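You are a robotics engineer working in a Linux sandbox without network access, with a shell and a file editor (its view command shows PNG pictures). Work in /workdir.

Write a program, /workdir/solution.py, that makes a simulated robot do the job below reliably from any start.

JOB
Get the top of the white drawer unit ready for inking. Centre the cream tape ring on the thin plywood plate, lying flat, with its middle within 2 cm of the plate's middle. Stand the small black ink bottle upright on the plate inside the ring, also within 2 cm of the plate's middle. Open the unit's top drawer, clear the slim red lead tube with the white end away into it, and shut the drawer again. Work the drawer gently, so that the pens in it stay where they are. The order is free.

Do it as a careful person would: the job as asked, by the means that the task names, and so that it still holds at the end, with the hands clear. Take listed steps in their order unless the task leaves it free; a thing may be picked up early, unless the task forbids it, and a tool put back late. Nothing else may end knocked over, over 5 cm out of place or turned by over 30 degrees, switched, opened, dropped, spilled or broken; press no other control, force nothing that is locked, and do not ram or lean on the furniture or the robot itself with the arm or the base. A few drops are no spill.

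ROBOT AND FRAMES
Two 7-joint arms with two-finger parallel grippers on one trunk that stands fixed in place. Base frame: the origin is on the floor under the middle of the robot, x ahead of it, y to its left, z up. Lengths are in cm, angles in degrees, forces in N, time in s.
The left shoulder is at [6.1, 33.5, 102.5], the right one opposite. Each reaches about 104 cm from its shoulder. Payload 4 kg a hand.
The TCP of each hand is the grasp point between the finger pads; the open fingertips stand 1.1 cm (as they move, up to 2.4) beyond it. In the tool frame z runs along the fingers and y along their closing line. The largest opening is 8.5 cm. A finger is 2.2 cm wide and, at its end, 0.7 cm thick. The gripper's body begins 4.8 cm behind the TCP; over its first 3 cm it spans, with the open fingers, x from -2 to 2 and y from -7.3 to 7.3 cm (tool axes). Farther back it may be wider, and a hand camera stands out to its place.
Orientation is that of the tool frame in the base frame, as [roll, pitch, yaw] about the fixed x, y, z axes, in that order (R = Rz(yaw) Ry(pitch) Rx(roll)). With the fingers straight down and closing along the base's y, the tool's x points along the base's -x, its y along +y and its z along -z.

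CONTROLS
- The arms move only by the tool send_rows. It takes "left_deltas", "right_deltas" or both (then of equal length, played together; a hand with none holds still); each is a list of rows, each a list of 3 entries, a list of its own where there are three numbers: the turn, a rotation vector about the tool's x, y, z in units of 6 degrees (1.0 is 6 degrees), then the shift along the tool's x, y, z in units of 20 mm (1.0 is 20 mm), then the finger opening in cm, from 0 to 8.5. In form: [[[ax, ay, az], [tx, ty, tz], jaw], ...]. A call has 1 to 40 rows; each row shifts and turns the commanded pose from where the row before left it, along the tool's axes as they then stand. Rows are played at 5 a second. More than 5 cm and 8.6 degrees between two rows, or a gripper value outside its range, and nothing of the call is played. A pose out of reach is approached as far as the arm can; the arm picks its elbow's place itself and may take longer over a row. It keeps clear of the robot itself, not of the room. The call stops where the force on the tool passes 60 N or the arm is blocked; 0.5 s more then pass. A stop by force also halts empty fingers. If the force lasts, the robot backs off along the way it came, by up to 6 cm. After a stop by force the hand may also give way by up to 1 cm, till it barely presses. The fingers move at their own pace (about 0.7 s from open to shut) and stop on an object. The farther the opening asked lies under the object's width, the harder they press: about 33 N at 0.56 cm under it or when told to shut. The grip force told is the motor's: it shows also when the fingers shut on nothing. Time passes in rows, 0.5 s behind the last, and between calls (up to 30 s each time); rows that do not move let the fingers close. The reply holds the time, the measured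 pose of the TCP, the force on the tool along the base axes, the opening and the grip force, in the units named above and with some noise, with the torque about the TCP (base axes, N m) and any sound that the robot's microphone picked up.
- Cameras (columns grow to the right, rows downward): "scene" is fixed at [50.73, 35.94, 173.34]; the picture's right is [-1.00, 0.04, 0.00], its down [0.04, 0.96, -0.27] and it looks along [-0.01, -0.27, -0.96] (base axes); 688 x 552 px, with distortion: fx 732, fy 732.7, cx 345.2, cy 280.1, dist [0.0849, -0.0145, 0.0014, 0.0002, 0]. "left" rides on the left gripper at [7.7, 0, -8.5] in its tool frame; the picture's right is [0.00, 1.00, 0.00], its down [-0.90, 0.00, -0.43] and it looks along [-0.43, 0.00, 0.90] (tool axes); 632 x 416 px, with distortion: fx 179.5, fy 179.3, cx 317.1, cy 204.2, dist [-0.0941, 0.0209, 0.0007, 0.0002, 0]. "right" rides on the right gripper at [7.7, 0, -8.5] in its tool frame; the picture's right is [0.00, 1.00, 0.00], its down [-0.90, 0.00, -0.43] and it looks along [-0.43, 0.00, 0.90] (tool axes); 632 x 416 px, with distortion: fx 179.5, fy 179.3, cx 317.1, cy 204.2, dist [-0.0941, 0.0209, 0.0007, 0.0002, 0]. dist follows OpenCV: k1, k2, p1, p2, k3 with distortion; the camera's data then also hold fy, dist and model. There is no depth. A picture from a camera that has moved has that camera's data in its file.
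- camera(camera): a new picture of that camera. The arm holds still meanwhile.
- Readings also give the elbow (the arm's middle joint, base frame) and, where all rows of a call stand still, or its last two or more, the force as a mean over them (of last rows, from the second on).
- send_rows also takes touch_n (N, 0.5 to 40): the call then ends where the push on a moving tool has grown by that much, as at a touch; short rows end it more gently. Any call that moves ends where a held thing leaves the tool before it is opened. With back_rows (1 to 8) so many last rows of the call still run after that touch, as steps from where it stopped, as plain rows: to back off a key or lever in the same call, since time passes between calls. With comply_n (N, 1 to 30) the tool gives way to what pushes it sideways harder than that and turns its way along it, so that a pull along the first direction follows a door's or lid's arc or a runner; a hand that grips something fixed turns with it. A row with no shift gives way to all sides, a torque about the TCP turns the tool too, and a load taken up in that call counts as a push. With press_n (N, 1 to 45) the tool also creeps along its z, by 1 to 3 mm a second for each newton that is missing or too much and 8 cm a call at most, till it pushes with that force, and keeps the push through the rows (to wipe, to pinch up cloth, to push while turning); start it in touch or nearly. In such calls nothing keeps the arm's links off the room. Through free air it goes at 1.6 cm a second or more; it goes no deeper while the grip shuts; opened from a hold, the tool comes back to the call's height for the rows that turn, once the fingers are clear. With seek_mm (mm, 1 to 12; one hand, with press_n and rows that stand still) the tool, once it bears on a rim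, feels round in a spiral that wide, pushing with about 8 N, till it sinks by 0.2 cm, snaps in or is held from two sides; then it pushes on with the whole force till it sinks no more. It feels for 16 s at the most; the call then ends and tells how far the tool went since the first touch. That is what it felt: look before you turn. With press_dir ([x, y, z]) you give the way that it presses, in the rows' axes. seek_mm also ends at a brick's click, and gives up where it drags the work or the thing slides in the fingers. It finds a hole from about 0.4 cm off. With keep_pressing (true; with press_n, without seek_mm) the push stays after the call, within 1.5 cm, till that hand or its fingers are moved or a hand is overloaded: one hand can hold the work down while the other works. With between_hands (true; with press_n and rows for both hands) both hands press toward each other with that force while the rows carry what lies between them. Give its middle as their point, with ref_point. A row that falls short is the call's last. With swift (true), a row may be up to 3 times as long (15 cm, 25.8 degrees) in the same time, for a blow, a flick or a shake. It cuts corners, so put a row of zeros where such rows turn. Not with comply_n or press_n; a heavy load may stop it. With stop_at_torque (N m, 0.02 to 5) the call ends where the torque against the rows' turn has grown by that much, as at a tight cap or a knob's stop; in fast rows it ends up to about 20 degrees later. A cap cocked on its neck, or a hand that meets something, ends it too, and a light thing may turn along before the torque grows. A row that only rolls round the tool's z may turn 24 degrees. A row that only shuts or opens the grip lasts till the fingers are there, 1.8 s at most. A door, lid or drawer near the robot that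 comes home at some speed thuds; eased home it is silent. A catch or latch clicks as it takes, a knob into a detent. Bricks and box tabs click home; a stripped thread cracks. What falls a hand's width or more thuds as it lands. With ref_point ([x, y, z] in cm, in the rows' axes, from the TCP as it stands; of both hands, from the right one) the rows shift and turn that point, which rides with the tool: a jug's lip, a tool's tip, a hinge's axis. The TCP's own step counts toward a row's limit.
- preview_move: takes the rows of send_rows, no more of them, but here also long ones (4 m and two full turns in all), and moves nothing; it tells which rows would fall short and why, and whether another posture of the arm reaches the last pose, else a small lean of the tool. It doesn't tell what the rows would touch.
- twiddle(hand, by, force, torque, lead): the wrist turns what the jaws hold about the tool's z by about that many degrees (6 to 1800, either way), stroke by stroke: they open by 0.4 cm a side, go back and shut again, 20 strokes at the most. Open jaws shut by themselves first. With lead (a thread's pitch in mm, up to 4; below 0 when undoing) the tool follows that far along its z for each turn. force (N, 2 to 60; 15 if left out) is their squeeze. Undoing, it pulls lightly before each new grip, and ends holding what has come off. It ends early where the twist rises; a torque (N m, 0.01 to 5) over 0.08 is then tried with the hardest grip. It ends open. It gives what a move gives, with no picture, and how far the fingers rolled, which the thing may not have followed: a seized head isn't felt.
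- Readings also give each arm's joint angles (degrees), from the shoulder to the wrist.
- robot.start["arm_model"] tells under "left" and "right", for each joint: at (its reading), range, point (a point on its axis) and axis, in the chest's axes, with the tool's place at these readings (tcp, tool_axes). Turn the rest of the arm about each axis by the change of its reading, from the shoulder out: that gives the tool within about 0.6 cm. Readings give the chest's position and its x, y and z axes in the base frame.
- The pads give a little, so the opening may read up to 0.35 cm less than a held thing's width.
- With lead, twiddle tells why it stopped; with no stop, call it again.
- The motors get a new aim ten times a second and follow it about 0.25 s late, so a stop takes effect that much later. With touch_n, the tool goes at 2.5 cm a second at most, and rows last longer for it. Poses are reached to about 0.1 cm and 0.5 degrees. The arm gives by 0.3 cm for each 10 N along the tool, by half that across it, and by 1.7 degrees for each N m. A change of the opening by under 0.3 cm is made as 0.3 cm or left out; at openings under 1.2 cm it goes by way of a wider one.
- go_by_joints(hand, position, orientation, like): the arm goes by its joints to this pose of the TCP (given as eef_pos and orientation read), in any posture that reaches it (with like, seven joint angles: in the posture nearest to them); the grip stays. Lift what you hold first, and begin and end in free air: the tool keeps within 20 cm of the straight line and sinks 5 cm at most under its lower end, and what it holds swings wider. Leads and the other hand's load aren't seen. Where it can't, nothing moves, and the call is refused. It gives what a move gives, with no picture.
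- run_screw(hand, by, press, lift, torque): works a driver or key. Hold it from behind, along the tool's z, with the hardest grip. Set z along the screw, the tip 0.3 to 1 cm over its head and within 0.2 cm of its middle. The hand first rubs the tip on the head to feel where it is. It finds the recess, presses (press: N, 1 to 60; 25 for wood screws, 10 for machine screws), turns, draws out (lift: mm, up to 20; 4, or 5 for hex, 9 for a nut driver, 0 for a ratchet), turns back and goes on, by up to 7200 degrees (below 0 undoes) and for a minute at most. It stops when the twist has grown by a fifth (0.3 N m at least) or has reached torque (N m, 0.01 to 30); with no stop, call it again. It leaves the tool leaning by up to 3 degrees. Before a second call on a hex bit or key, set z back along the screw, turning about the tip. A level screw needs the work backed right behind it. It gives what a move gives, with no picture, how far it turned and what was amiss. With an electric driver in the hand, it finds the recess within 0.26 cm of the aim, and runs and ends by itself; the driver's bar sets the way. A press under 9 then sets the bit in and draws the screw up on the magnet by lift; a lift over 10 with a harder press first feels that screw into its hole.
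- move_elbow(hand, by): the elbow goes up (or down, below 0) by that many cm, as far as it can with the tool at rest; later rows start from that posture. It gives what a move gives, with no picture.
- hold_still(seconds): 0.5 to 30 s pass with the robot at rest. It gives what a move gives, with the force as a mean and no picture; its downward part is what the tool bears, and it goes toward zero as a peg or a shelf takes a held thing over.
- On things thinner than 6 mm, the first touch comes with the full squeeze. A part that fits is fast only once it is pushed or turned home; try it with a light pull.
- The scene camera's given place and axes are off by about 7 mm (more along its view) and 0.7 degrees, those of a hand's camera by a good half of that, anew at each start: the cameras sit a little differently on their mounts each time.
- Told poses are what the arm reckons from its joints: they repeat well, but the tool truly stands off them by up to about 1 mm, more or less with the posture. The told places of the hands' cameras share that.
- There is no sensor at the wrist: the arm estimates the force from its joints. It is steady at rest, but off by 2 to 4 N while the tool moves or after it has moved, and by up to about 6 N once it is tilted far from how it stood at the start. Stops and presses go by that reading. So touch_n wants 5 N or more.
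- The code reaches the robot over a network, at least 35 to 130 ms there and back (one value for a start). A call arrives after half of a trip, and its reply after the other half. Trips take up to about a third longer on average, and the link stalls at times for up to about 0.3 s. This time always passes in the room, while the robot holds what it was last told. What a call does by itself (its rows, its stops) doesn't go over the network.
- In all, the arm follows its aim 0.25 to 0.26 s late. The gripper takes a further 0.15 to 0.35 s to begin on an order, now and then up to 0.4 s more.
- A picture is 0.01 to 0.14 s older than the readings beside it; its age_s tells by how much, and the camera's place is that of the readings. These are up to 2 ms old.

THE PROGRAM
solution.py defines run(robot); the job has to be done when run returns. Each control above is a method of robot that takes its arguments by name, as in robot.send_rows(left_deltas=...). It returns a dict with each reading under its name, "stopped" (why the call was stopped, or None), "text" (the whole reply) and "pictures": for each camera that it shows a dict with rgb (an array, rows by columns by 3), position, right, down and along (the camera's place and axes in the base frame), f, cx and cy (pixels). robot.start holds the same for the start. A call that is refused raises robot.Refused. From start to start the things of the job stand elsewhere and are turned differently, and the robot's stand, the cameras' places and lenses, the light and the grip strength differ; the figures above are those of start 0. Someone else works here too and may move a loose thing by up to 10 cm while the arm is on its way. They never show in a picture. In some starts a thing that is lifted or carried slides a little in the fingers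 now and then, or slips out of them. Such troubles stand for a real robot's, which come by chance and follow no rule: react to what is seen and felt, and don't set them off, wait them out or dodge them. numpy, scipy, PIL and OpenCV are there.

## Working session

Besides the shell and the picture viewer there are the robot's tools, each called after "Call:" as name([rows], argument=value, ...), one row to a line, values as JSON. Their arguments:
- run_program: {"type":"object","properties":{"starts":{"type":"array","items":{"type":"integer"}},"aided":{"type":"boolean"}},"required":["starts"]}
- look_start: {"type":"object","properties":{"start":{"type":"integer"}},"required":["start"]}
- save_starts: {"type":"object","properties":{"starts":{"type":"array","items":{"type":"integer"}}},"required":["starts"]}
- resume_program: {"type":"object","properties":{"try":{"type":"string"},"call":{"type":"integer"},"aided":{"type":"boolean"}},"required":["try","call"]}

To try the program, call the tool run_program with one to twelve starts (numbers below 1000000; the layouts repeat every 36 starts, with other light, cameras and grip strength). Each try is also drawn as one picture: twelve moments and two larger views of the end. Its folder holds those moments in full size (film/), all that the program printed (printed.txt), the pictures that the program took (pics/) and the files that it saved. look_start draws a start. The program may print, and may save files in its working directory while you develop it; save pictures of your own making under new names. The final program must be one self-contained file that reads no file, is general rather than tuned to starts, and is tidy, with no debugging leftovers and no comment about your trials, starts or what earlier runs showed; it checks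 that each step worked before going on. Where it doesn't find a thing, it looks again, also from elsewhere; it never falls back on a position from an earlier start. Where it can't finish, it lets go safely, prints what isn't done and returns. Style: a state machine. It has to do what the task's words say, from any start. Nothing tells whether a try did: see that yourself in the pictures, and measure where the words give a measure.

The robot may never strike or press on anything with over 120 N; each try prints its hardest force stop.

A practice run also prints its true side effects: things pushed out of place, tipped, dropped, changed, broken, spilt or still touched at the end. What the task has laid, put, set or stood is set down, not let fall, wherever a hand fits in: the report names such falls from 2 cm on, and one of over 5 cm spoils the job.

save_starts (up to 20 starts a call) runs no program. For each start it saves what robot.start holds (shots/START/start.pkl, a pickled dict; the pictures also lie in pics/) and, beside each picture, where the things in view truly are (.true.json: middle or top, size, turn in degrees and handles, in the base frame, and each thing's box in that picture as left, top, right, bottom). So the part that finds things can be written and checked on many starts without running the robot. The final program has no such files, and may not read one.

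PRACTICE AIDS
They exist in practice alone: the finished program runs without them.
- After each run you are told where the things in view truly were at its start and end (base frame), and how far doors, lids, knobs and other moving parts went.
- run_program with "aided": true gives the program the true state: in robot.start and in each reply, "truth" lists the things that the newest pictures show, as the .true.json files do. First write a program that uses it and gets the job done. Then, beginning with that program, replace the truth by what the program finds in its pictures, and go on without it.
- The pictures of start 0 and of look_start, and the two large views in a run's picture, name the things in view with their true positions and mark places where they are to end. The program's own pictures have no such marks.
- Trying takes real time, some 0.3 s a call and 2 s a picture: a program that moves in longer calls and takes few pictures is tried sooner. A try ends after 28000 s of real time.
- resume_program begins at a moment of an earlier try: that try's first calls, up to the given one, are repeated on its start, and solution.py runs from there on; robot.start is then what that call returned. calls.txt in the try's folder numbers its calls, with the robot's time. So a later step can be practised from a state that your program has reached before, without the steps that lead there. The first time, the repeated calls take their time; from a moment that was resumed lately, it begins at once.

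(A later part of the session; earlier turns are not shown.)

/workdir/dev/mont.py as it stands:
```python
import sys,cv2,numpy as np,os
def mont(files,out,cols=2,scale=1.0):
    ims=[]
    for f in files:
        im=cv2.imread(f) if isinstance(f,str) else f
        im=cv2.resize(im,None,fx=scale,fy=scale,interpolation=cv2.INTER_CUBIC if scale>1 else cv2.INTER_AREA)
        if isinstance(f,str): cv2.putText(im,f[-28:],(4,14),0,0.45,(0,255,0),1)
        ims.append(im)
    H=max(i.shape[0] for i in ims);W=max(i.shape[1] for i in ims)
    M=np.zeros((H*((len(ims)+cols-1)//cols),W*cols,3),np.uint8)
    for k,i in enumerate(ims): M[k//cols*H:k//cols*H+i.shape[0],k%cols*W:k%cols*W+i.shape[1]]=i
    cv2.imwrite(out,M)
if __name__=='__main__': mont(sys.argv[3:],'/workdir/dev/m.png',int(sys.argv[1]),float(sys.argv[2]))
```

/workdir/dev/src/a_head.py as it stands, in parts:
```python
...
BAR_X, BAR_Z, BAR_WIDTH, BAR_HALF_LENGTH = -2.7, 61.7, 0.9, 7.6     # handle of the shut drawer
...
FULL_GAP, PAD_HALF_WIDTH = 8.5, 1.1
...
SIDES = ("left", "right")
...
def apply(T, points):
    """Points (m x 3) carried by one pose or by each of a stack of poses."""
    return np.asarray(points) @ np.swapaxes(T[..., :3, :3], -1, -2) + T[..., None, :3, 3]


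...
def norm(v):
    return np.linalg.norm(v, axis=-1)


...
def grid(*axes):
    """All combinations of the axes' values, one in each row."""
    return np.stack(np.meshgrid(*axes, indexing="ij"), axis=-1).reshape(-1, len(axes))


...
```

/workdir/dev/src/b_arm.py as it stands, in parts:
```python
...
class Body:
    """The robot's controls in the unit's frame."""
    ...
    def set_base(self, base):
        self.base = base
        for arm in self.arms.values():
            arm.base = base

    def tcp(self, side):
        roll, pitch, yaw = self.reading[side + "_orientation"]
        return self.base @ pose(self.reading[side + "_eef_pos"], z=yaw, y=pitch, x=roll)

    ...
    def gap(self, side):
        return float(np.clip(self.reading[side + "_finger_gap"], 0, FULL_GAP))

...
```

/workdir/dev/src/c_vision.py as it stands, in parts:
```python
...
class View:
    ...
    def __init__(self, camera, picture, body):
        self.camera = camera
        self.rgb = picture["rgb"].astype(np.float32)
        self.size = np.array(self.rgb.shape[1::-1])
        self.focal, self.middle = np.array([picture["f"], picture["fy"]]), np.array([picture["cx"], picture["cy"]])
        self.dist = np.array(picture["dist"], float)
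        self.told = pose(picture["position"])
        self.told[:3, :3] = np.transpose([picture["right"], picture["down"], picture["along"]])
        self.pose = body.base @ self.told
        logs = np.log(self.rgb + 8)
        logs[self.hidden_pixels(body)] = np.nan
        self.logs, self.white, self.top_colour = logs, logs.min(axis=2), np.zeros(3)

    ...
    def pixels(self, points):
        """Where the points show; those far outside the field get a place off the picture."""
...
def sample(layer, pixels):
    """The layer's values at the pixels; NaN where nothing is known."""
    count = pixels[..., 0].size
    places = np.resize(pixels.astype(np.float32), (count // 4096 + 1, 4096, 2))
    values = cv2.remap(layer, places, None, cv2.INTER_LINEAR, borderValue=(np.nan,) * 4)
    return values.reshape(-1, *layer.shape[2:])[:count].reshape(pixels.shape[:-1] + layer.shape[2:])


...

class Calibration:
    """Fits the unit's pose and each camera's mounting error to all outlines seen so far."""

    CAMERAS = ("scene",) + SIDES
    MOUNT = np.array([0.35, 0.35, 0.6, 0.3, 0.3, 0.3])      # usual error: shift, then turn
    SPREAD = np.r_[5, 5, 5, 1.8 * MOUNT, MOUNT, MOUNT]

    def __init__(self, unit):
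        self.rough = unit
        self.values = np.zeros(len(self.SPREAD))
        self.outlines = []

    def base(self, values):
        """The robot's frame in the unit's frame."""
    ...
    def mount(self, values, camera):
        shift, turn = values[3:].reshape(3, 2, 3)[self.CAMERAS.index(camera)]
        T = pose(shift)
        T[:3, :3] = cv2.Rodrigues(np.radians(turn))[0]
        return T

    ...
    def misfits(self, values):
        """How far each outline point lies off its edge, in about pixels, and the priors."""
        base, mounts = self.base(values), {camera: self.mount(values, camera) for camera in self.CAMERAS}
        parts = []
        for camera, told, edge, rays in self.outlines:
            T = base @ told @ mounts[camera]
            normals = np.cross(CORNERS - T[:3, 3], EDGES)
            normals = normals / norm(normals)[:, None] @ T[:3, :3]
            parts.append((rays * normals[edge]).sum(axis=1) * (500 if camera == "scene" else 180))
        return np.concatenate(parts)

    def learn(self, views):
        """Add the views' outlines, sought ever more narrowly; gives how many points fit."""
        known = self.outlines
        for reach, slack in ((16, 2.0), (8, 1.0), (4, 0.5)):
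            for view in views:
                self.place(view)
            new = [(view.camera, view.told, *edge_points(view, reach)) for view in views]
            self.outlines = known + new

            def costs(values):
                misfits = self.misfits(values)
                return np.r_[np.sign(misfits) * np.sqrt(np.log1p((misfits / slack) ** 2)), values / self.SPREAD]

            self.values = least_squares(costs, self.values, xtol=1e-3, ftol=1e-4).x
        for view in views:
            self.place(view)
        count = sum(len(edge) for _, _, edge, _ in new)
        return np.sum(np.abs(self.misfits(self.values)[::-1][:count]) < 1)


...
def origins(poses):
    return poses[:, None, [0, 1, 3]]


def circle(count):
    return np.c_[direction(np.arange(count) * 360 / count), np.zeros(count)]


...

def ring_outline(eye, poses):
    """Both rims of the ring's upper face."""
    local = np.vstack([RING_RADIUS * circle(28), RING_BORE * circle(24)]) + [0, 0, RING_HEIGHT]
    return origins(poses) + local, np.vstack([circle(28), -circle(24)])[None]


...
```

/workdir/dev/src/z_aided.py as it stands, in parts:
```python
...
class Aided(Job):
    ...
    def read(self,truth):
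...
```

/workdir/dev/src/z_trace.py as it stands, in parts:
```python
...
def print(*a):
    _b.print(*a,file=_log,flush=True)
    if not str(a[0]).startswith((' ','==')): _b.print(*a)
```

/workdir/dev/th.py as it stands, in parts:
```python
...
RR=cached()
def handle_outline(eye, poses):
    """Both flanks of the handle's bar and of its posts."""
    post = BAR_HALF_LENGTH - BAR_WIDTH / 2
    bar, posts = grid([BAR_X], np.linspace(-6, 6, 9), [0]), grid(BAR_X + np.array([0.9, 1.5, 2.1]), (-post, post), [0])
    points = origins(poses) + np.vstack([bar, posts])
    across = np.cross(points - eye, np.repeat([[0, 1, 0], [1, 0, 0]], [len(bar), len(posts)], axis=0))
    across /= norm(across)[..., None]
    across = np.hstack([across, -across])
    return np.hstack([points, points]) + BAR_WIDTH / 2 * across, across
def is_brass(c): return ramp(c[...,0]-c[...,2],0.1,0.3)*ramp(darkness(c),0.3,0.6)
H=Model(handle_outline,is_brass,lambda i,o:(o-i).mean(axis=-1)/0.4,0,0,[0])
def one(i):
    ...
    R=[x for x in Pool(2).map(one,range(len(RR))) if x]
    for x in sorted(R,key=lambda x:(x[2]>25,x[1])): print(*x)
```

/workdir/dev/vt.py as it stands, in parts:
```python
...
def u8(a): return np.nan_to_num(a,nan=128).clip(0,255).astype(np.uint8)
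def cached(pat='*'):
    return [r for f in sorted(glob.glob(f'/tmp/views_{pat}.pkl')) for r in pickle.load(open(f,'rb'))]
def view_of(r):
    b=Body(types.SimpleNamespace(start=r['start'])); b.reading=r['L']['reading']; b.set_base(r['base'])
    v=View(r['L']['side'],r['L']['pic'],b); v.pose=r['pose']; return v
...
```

```bash
cd /workdir/dev; cat > t.py <<'E'
from vt import *
RR=cached()
ids=sorted({r['id'].split('/')[0] for r in RR},key=int)
ims=[]
for s in ids:
  for side in SIDES:
    A=[r for r in RR if r['id'].split('/')[0]==s and r['L']['side']==side and r['L']['reading'][side+'_finger_gap']>8.4]
    out=[]
    for r in A:
        v=view_of(r); b=Body(types.SimpleNamespace(start=r['start'])); b.reading=r['L']['reading']; b.set_base(r['base']); T=b.tcp(side)
        g=np.log(v.rgb+8).mean(2); res=[]
        for sg in(-1,1):
            ys=np.arange(3.0,5.3,0.04); P=grid(np.linspace(-0.6,0.6,5),sg*ys,[1.1]); pr=np.exp(sample(g,v.pixels(apply(T,P)))).reshape(5,-1).mean(0)
            d=np.maximum(-np.diff(pr),0)**2; res.append(np.average(ys[1:]-0.02,weights=d) if pr[0]>2*pr[-1] else np.nan)
        out.append([(res[1]-res[0])/2,(res[1]+res[0])/2])
        if len(ims)<4 and r['id'].endswith('/1'):
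            im=cv2.resize(u8(v.rgb)[210:310,200:440,::-1],None,fx=4,fy=4,interpolation=cv2.INTER_CUBIC)
            for q in v.pixels(apply(T,grid([-1.1,0,1.1],[-4.95,-4.25,4.25,4.95],[1.1]))): cv2.circle(im,tuple(((q-[200,210]+.5)*4).astype(int).tolist()),2,(0,255,0),-1)
            ims.append(im)
    if out: o=np.array(out); print(s,side,'lateral',o[:,0].round(2),'half gap',np.nanmedian(o[:,1]).round(2))
mont(ims,'m.png',2)
E
python t.py
```

```text
0 right lateral [0.06 0.08  nan  nan  nan  nan  nan 0.02] half gap 4.29
1 left lateral [nan nan nan nan nan nan nan nan] half gap nan
1 right lateral [  nan -0.27 -0.02   nan] half gap 4.02
2 left lateral [nan nan nan nan nan nan nan nan nan nan nan nan nan nan nan nan nan] half gap nan
2 right lateral [  nan -0.01   nan   nan] half gap 4.08
3 left lateral [nan nan nan nan] half gap nan
3 right lateral [  nan -0.04   nan   nan] half gap 4.1
4 left lateral [nan nan nan nan nan nan nan] half gap nan
4 right lateral [ nan 0.01  nan] half gap 4.08
10 left lateral [-0.09  0.15   nan   nan   nan   nan   nan   nan   nan   nan   nan   nan   nan   nan   nan   nan   nan] half gap 4.29
10 right lateral [-0.03  0.14   nan   nan] half gap 4.25
13 left lateral [0.11  nan  nan  nan  nan  nan] half gap 4.29
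13 right lateral [nan -0. nan nan] half gap 3.99
14 left lateral [  nan   nan   nan   nan   nan   nan -0.01] half gap 4.28
14 right lateral [ nan 0.11  nan] half gap 4.2
16 right lateral [  nan  0.21   nan   nan   nan   nan   nan   nan   nan   nan   nan   nan -0.03   nan] half gap 4.24
17 right lateral [  nan -0.11   nan   nan  0.12   nan   nan   nan   nan   nan   nan   nan   nan   nan   nan   nan   nan   nan   nan   nan   nan] half gap 4.12
22 right lateral [  nan -0.05   nan   nan   nan   nan   nan   nan   nan   nan] half gap 3.94
27 right lateral [  nan -0.1    nan   nan  0.09   nan   nan   nan   nan   nan   nan   nan   nan   nan   nan] half gap 4.12
29 right lateral [ nan 0.16  nan  nan  nan  nan  nan  nan 0.03  nan] half gap 4.22
31 left lateral [  nan  0.01   nan   nan   nan   nan   nan -0.04   nan   nan] half gap 4.24
31 right lateral [ nan 0.03  nan] half gap 3.9/workdir/dev/t.py:20: RuntimeWarning: All-NaN slice encountered
  if out: o=np.array(out); print(s,side,'lateral',o[:,0].round(2),'half gap',np.nanmedian(o[:,1]).round(2))
```

View /workdir/dev/m.png

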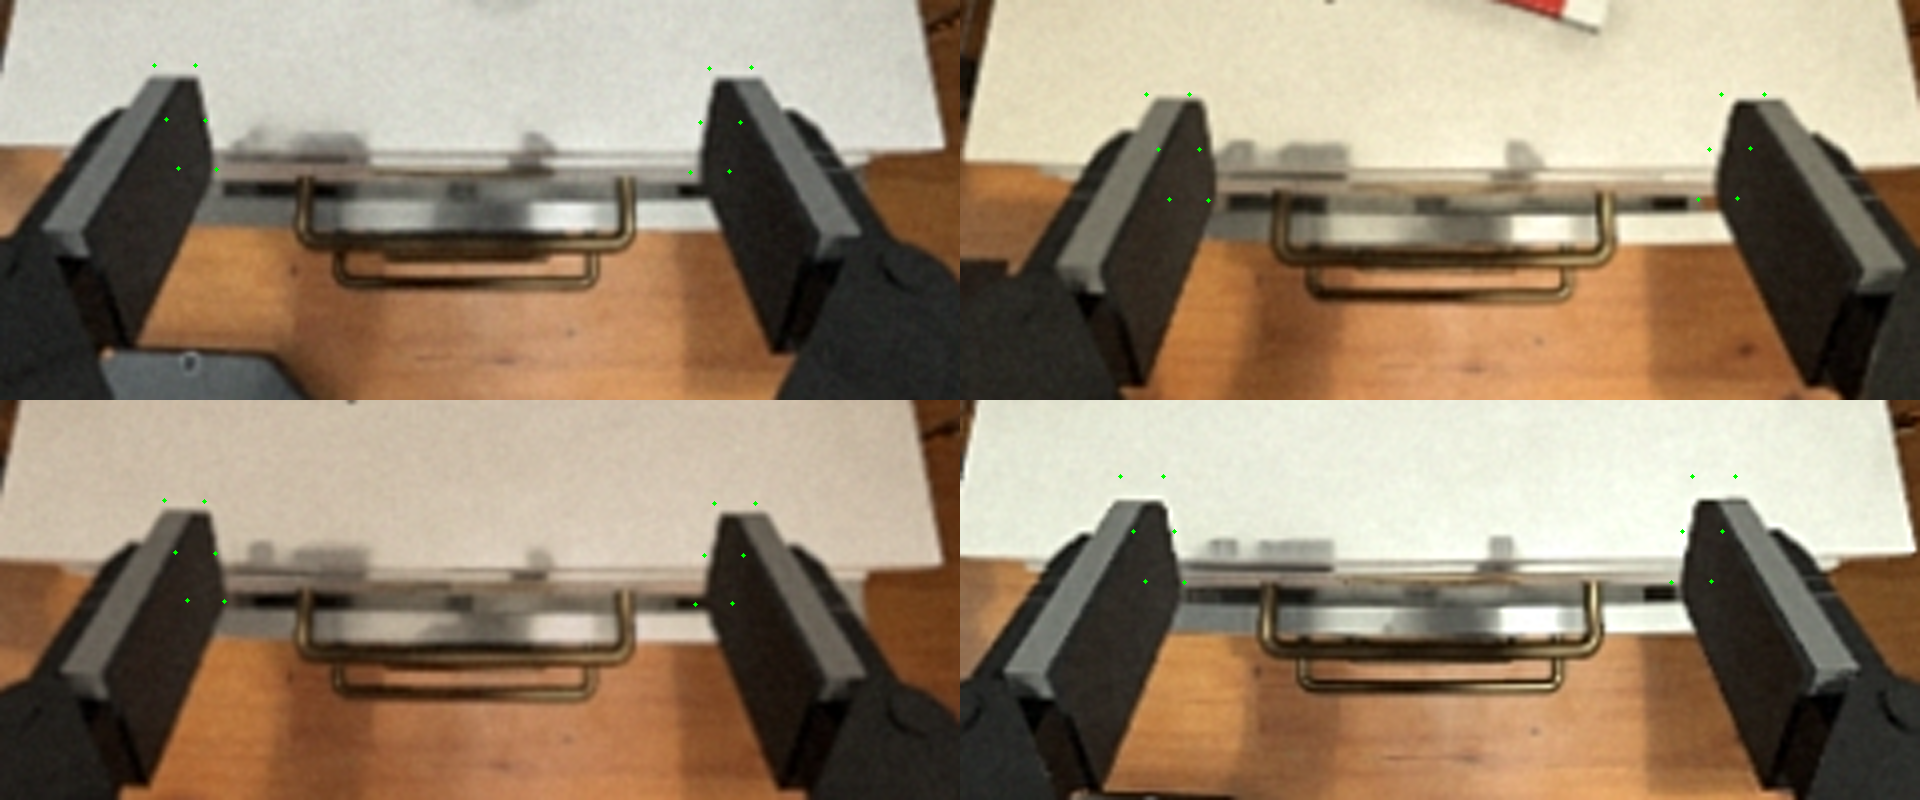

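```bash
cd /workdir/dev; cat > t.py <<'E'
from vt import *
RR=cached(); ims=[]
for id in ('4/2','4/3','22/2','22/3'):
    r=[r for r in RR if r['id']==id][0]; v=view_of(r); side=r['L']['side']; b=Body(types.SimpleNamespace(start=r['start'])); b.reading=r['L']['reading']; b.set_base(r['base']); T=b.tcp(side)
    im=cv2.resize(u8(255*(v.rgb/255)**0.7)[170:310,200:440,::-1],None,fx=4,fy=4,interpolation=cv2.INTER_CUBIC)
    for q in v.pixels(apply(T,np.vstack([grid([-1.1,0,1.1],[-4.95,-4.25,0,4.25,4.95],[1.1])]))): cv2.circle(im,tuple(((q-[200,170]+.5)*4).astype(int).tolist()),2,(0,255,0),-1)
    for q in v.pixels(grid([BAR_X-0.6],np.arange(-7,8),[BAR_Z])): cv2.circle(im,tuple(((q-[200,170]+.5)*4).astype(int).tolist()),2,(0,0,255),-1)
    ims.append(im); m=np.linalg.inv(r['base']@r['told'])@r['pose']; print(id,m[:3,3].round(2),Rotation.from_matrix(m[:3,:3]).as_rotvec(degrees=True).round(2),(np.linalg.inv(T)@r['base']@r['told']).round(3)[:3].tolist())
mont(ims,'m.png',2)
E
python t.py
```

```text
4/2 [ 0.4  -0.02  0.45] [-0.29 -0.02  0.3 ] [[-0.001, -0.903, -0.429, 7.679], [1.0, -0.001, -0.0, 0.073], [0.0, -0.429, 0.903, -8.56]]
4/3 [ 0.4  -0.02  0.45] [-0.29 -0.02  0.3 ] [[0.0, -0.903, -0.429, 7.676], [1.0, 0.0, 0.0, 0.071], [-0.0, -0.429, 0.903, -8.521]]
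22/2 [0.28 0.16 1.14] [ 0.1 -0.1  0. ] [[0.002, -0.902, -0.431, 7.781], [1.0, 0.002, 0.002, 0.057], [-0.001, -0.431, 0.903, -8.553]]
22/3 [0.28 0.16 1.14] [ 0.1 -0.1  0. ] [[0.002, -0.903, -0.43, 7.737], [1.0, 0.002, -0.001, 0.113], [0.002, -0.43, 0.903, -8.521]]
```

View /workdir/dev/m.png

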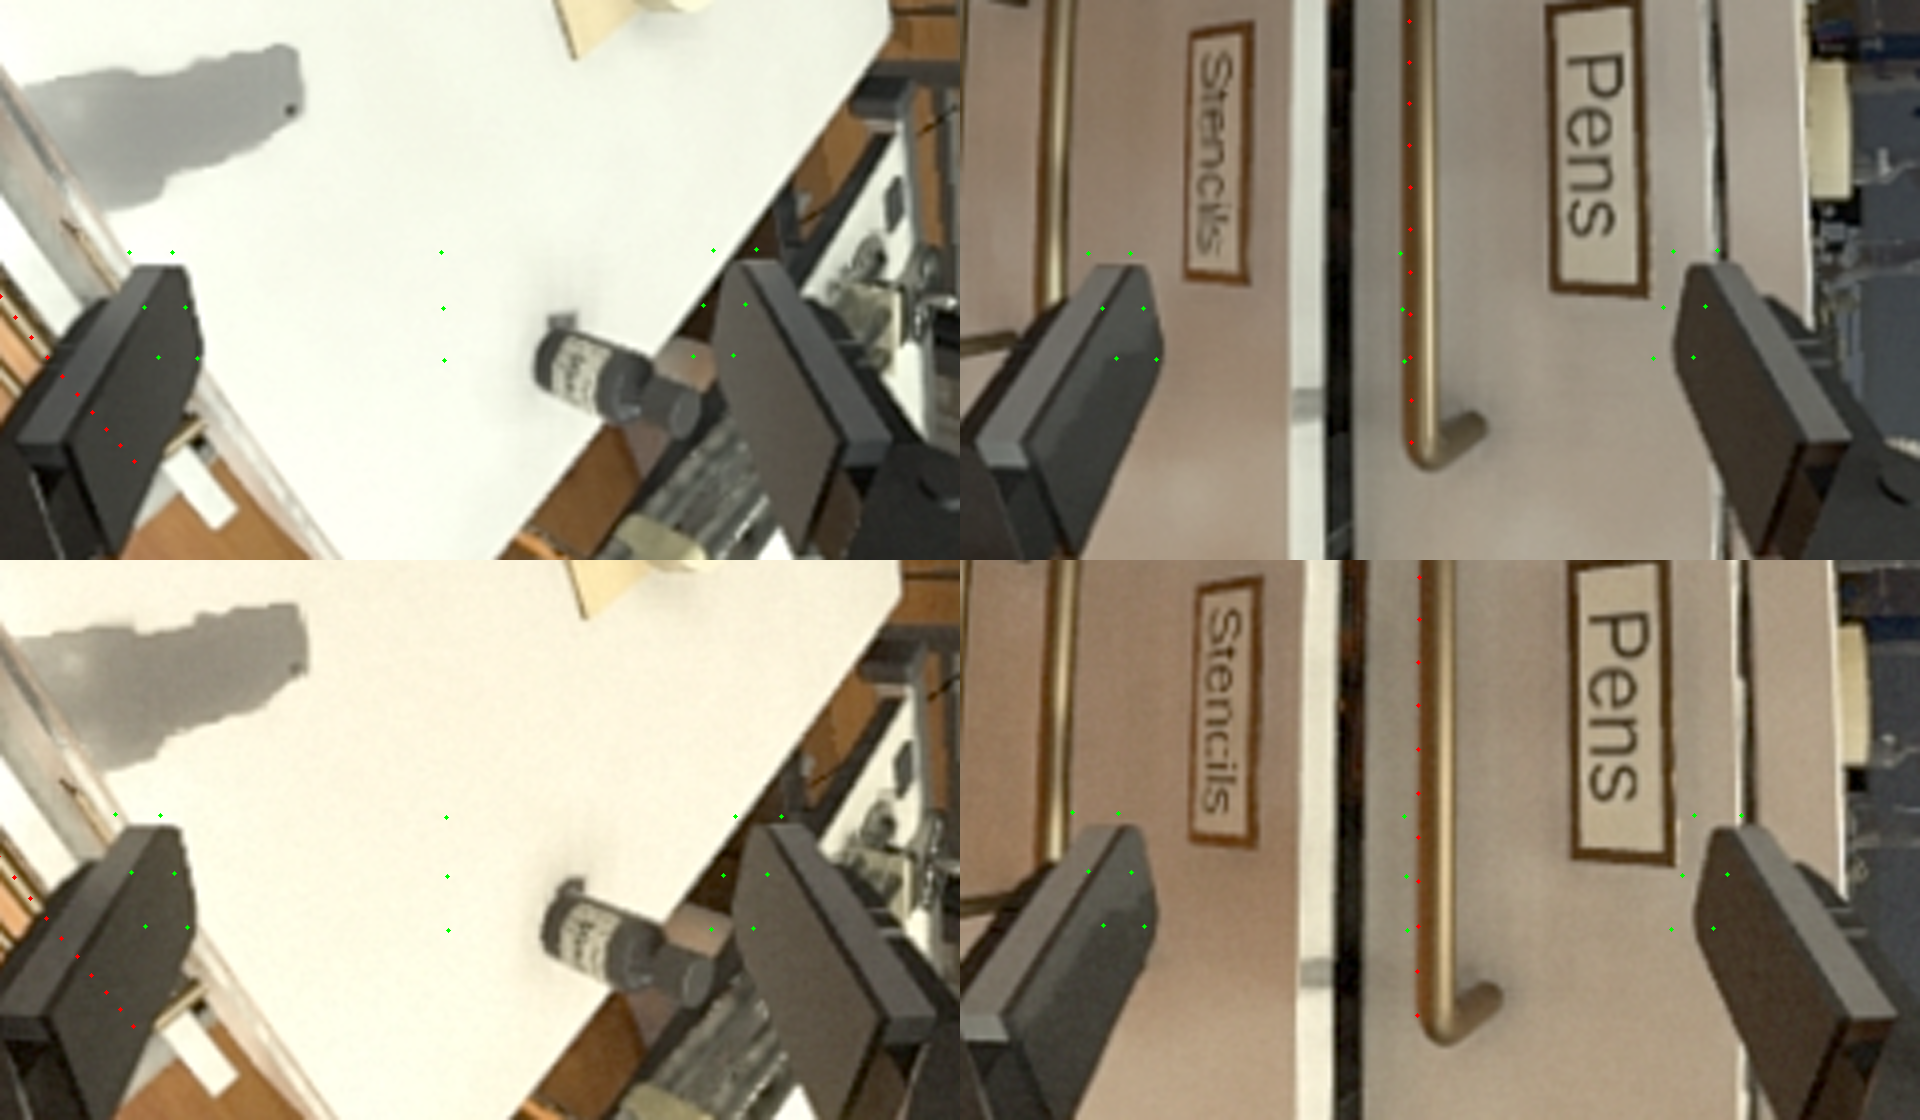

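```bash
cd /workdir/dev; python - <<'E'
import re
s=open('src/c_vision.py').read()
s=s.replace('''        self.pose = body.base @ self.told
        logs''','''        self.pose = body.base @ self.told
        self.open_hand = camera in SIDES and body.gap(camera) > FULL_GAP - 0.1
        self.on_tool = np.linalg.inv(body.tcp(camera)) @ self.pose if camera in SIDES else None
        logs''')
s=s.replace('''class Calibration:
    """Fits the unit's pose and each camera's mounting error to all outlines seen so far."""
''','''def finger_middles(view, mount):
    """Points (camera's axes) that show halfway between the lower edges of the open pads."""
    spots, steps = grid([-PAD_HALF_WIDTH], [0], np.linspace(-1.8, 0.4, 6)), np.arange(-0.8, 0.81, 0.05)
    from_tool = np.linalg.inv(view.on_tool @ mount)
    across = np.multiply.outer(np.outer((-1, 1), FULL_GAP / 2 + steps), [0, 1, 0])
    bright = sample(view.rgb.mean(axis=2), view.pixels(apply(view.pose @ from_tool, spots[:, None, None] + across)))
    fall = np.maximum(-np.diff(bright), 0) ** 2 + 1e-9
    left, right = (fall @ steps[1:] / fall.sum(axis=2)).T
    sharp = (bright[..., :3].min(axis=2) > 1.8 * bright[..., -3:].max(axis=2)).all(axis=1)
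    return apply(from_tool, spots + np.outer(right - left, [0, 0.5, 0]))[sharp]


class Calibration:
    """Fits the unit's pose and each camera's mounting error to the top's outline and the fingers."""
''')
s=s.replace('''        self.outlines = []

''','''        self.outlines, self.fingers = [], []

''')
s=s.replace('''        """How far each outline point lies off its edge, in about pixels, and the priors."""''','''        """How far each point lies off its place, in about pixels."""''')
s=s.replace('''        parts = []
        for camera, told''','''        parts = [apply(on_tool @ mounts[camera], points)[:, 1].repeat(6) * 17
                 for camera, on_tool, points in self.fingers]
        for camera, told''')
s=s.replace('''        known = self.outlines
''','''        outlines, fingers = self.outlines, self.fingers
''')
s=s.replace('''            self.outlines = known + new
''','''            self.outlines = outlines + new
            self.fingers = fingers + [(view.camera, view.on_tool, finger_middles(view, self.mount(self.values, view.camera)))
                                      for view in views if view.open_hand]
''')
s=s.replace('''def ring_outline(eye, poses):''','''def handle_outline(eye, poses):
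    """Both flanks of the handle's bar and of its two posts."""
    bar = grid([BAR_X], np.linspace(-6.5, 6.5, 8), [0])
    posts = grid(BAR_X + np.array([0.8, 1.3, 1.8, 2.3]), (-BAR_HALF_LENGTH, BAR_HALF_LENGTH), [0])
    points = origins(poses) + np.vstack([bar, posts])
    across = np.cross(points - eye, np.repeat([[0, 1, 0], [1, 0, 0]], 8, axis=0))
    across = np.hstack([across, -across]) / np.tile(norm(across), 2)[..., None]
    return np.hstack([points, points]) + BAR_WIDTH / 2 * across, across


def ring_outline(eye, poses):''')
open('src/c_vision.py','w').write(s)
t=open('th.py').read()
t=t[:t.index('def handle_outline')]+t[t.index('def is_brass'):]
t=t[:t.index("    for x in sorted(R")]+'''    for lo,hi,nm in ((0,25,'near'),(25,30,'drawer'),(33,99,'front')):
        A=[x for x in R if lo<x[2]<hi and float(x[4].split()[5])>0.65]; E=np.array([[float(x[4].split()[k]) for k in (1,3,9)] for x in A])
        print(nm,len(A),'err mean %.2f sd %.2f max %.2f'%(E[:,0].mean(),E[:,0].std(),abs(E[:,0]).max()),'score',np.percentile(E[:,1],(0,10,50)),'margin',np.percentile(E[:,1]-E[:,2],(0,10,50)).round(2))
        print([(x[0],x[4]) for x in sorted(A,key=lambda x:-abs(float(x[4].split()[1])))[:4]])
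        print([(x[0],x[4]) for x in sorted(A,key=lambda x:float(x[4].split()[9])-float(x[4].split()[3]))[::-1][:4]])
'''
open('th.py','w').write(t)
E
time python mkviews.py; python th.py; cat > tm.py <<'E'
from vt import *
RR=cached(*sys.argv[1:])
ids=sorted({r['id'].split('/')[0] for r in RR},key=int)
for side in SIDES:
  for k in (0,1,99):
    M=[]
    for s in ids:
        A=[r for r in RR if r['id'].split('/')[0]==s and r['L']['side']==side]
        if not A: continue
        r=A[min(k,len(A)-1)]
        m=np.linalg.inv(r['base']@r['told'])@r['pose']
        M.append(np.r_[m[:3,3],Rotation.from_matrix(m[:3,:3]).as_rotvec(degrees=True)])
    M=np.array(M); print(side,k,len(M),'mean',M.mean(0).round(2),'sd',M.std(0).round(2))
E
python tm.py
```

```text
near 56 err mean -0.39 sd 0.42 max 1.00 score [0.57  0.63  0.765] margin [-0.05  0.13  0.25]
[('22/3', 'err -1.00 sc 0.88 sh 1.0 | far -0.4 0.83'), ('22/4', 'err -0.98 sc 0.72 sh 0.9 | far 21.1 0.77'), ('22/10', 'err -0.95 sc 0.70 sh 0.8 | far 1.5 0.54'), ('22/9', 'err -0.88 sc 0.65 sh 1.0 | far 24.1 0.30')]
[('22/4', 'err -0.98 sc 0.72 sh 0.9 | far 21.1 0.77'), ('2/4', 'err -0.80 sc 0.69 sh 0.9 | far 19.8 0.66'), ('13/4', 'err -0.62 sc 0.64 sh 1.0 | far 20.0 0.60'), ('22/3', 'err -1.00 sc 0.88 sh 1.0 | far -0.4 0.83')]
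drawer 11 err mean -0.04 sd 0.06 max 0.16 score [0.51 0.52 0.69] margin [0.22 0.34 0.44]
[('31/5', 'err -0.16 sc 0.68 sh 0.9 | far 18.4 0.26'), ('10/5', 'err -0.11 sc 0.84 sh 0.8 | far 19.7 0.27'), ('27/5', 'err -0.07 sc 0.51 sh 0.8 | far 19.3 0.29'), ('14/5', 'err -0.06 sc 0.52 sh 0.9 | far 19.8 0.17')]
[('27/5', 'err -0.07 sc 0.51 sh 0.8 | far 19.3 0.29'), ('3/5', 'err 0.02 sc 0.62 sh 0.9 | far 19.5 0.28'), ('14/5', 'err -0.06 sc 0.52 sh 0.9 | far 19.8 0.17'), ('31/5', 'err -0.16 sc 0.68 sh 0.9 | far 18.4 0.26')]
front 43 err mean 0.09 sd 0.12 max 0.60 score [0.39  0.442 0.6  ] margin [0.04 0.12 0.24]
[('17/22', 'err 0.60 sc 0.57 sh 1.0 | far 2.3 0.40'), ('4/1', 'err 0.25 sc 0.84 sh 1.0 | far 2.3 0.39'), ('3/1', 'err 0.20 sc 0.76 sh 1.0 | far 2.3 0.45'), ('3/14', 'err 0.20 sc 0.76 sh 1.0 | far 2.4 0.43')]
[('29/17', 'err 0.10 sc 0.40 sh 1.0 | far 2.3 0.36'), ('10/16', 'err 0.15 sc 0.39 sh 1.0 | far 2.4 0.33'), ('10/25', 'err 0.15 sc 0.41 sh 1.0 | far 2.4 0.34'), ('2/25', 'err 0.15 sc 0.41 sh 1.0 | far 2.2 0.30')]
left 0 8 mean [ 0.12  0.12 -0.25  0.08  0.03 -0.05] sd [0.3  0.15 0.61 0.16 0.29 0.24]
left 1 8 mean [ 0.15  0.06 -0.3   0.03 -0.01 -0.06] sd [0.3  0.14 0.57 0.19 0.26 0.26]
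left 99 8 mean [ 0.04  0.06 -0.37  0.03  0.11 -0.12] sd [0.17 0.19 0.48 0.17 0.18 0.21]
right 0 14 mean [ 0.09  0.17  0.28 -0.08  0.08 -0.15] sd [0.31 0.14 0.37 0.35 0.21 0.23]
right 1 14 mean [ 0.11 -0.02  0.3  -0.18  0.04  0.02] sd [0.32 0.15 0.38 0.38 0.21 0.2 ]
right 99 14 mean [ 0.11  0.03  0.29 -0.17  0.06  0.07] sd [0.32 0.15 0.41 0.37 0.19 0.19]
real	0m33.886s
user	1m2.930s
sys	0m0.459s
```

```bash
cd /workdir/dev; python t.py
```

```text
4/2 [ 0.2  -0.1   0.44] [-0.35  0.13  0.31] [[-0.001, -0.903, -0.429, 7.679], [1.0, -0.001, -0.0, 0.073], [0.0, -0.429, 0.903, -8.56]]
4/3 [ 0.2  -0.1   0.44] [-0.35  0.13  0.31] [[0.0, -0.903, -0.429, 7.676], [1.0, 0.0, 0.0, 0.071], [-0.0, -0.429, 0.903, -8.521]]
22/2 [0.05 0.04 1.13] [ 0.02  0.08 -0.  ] [[0.002, -0.902, -0.431, 7.781], [1.0, 0.002, 0.002, 0.057], [-0.001, -0.431, 0.903, -8.553]]
22/3 [0.05 0.04 1.13] [ 0.02  0.08 -0.  ] [[0.002, -0.903, -0.43, 7.737], [1.0, 0.002, -0.001, 0.113], [0.002, -0.43, 0.903, -8.521]]
```

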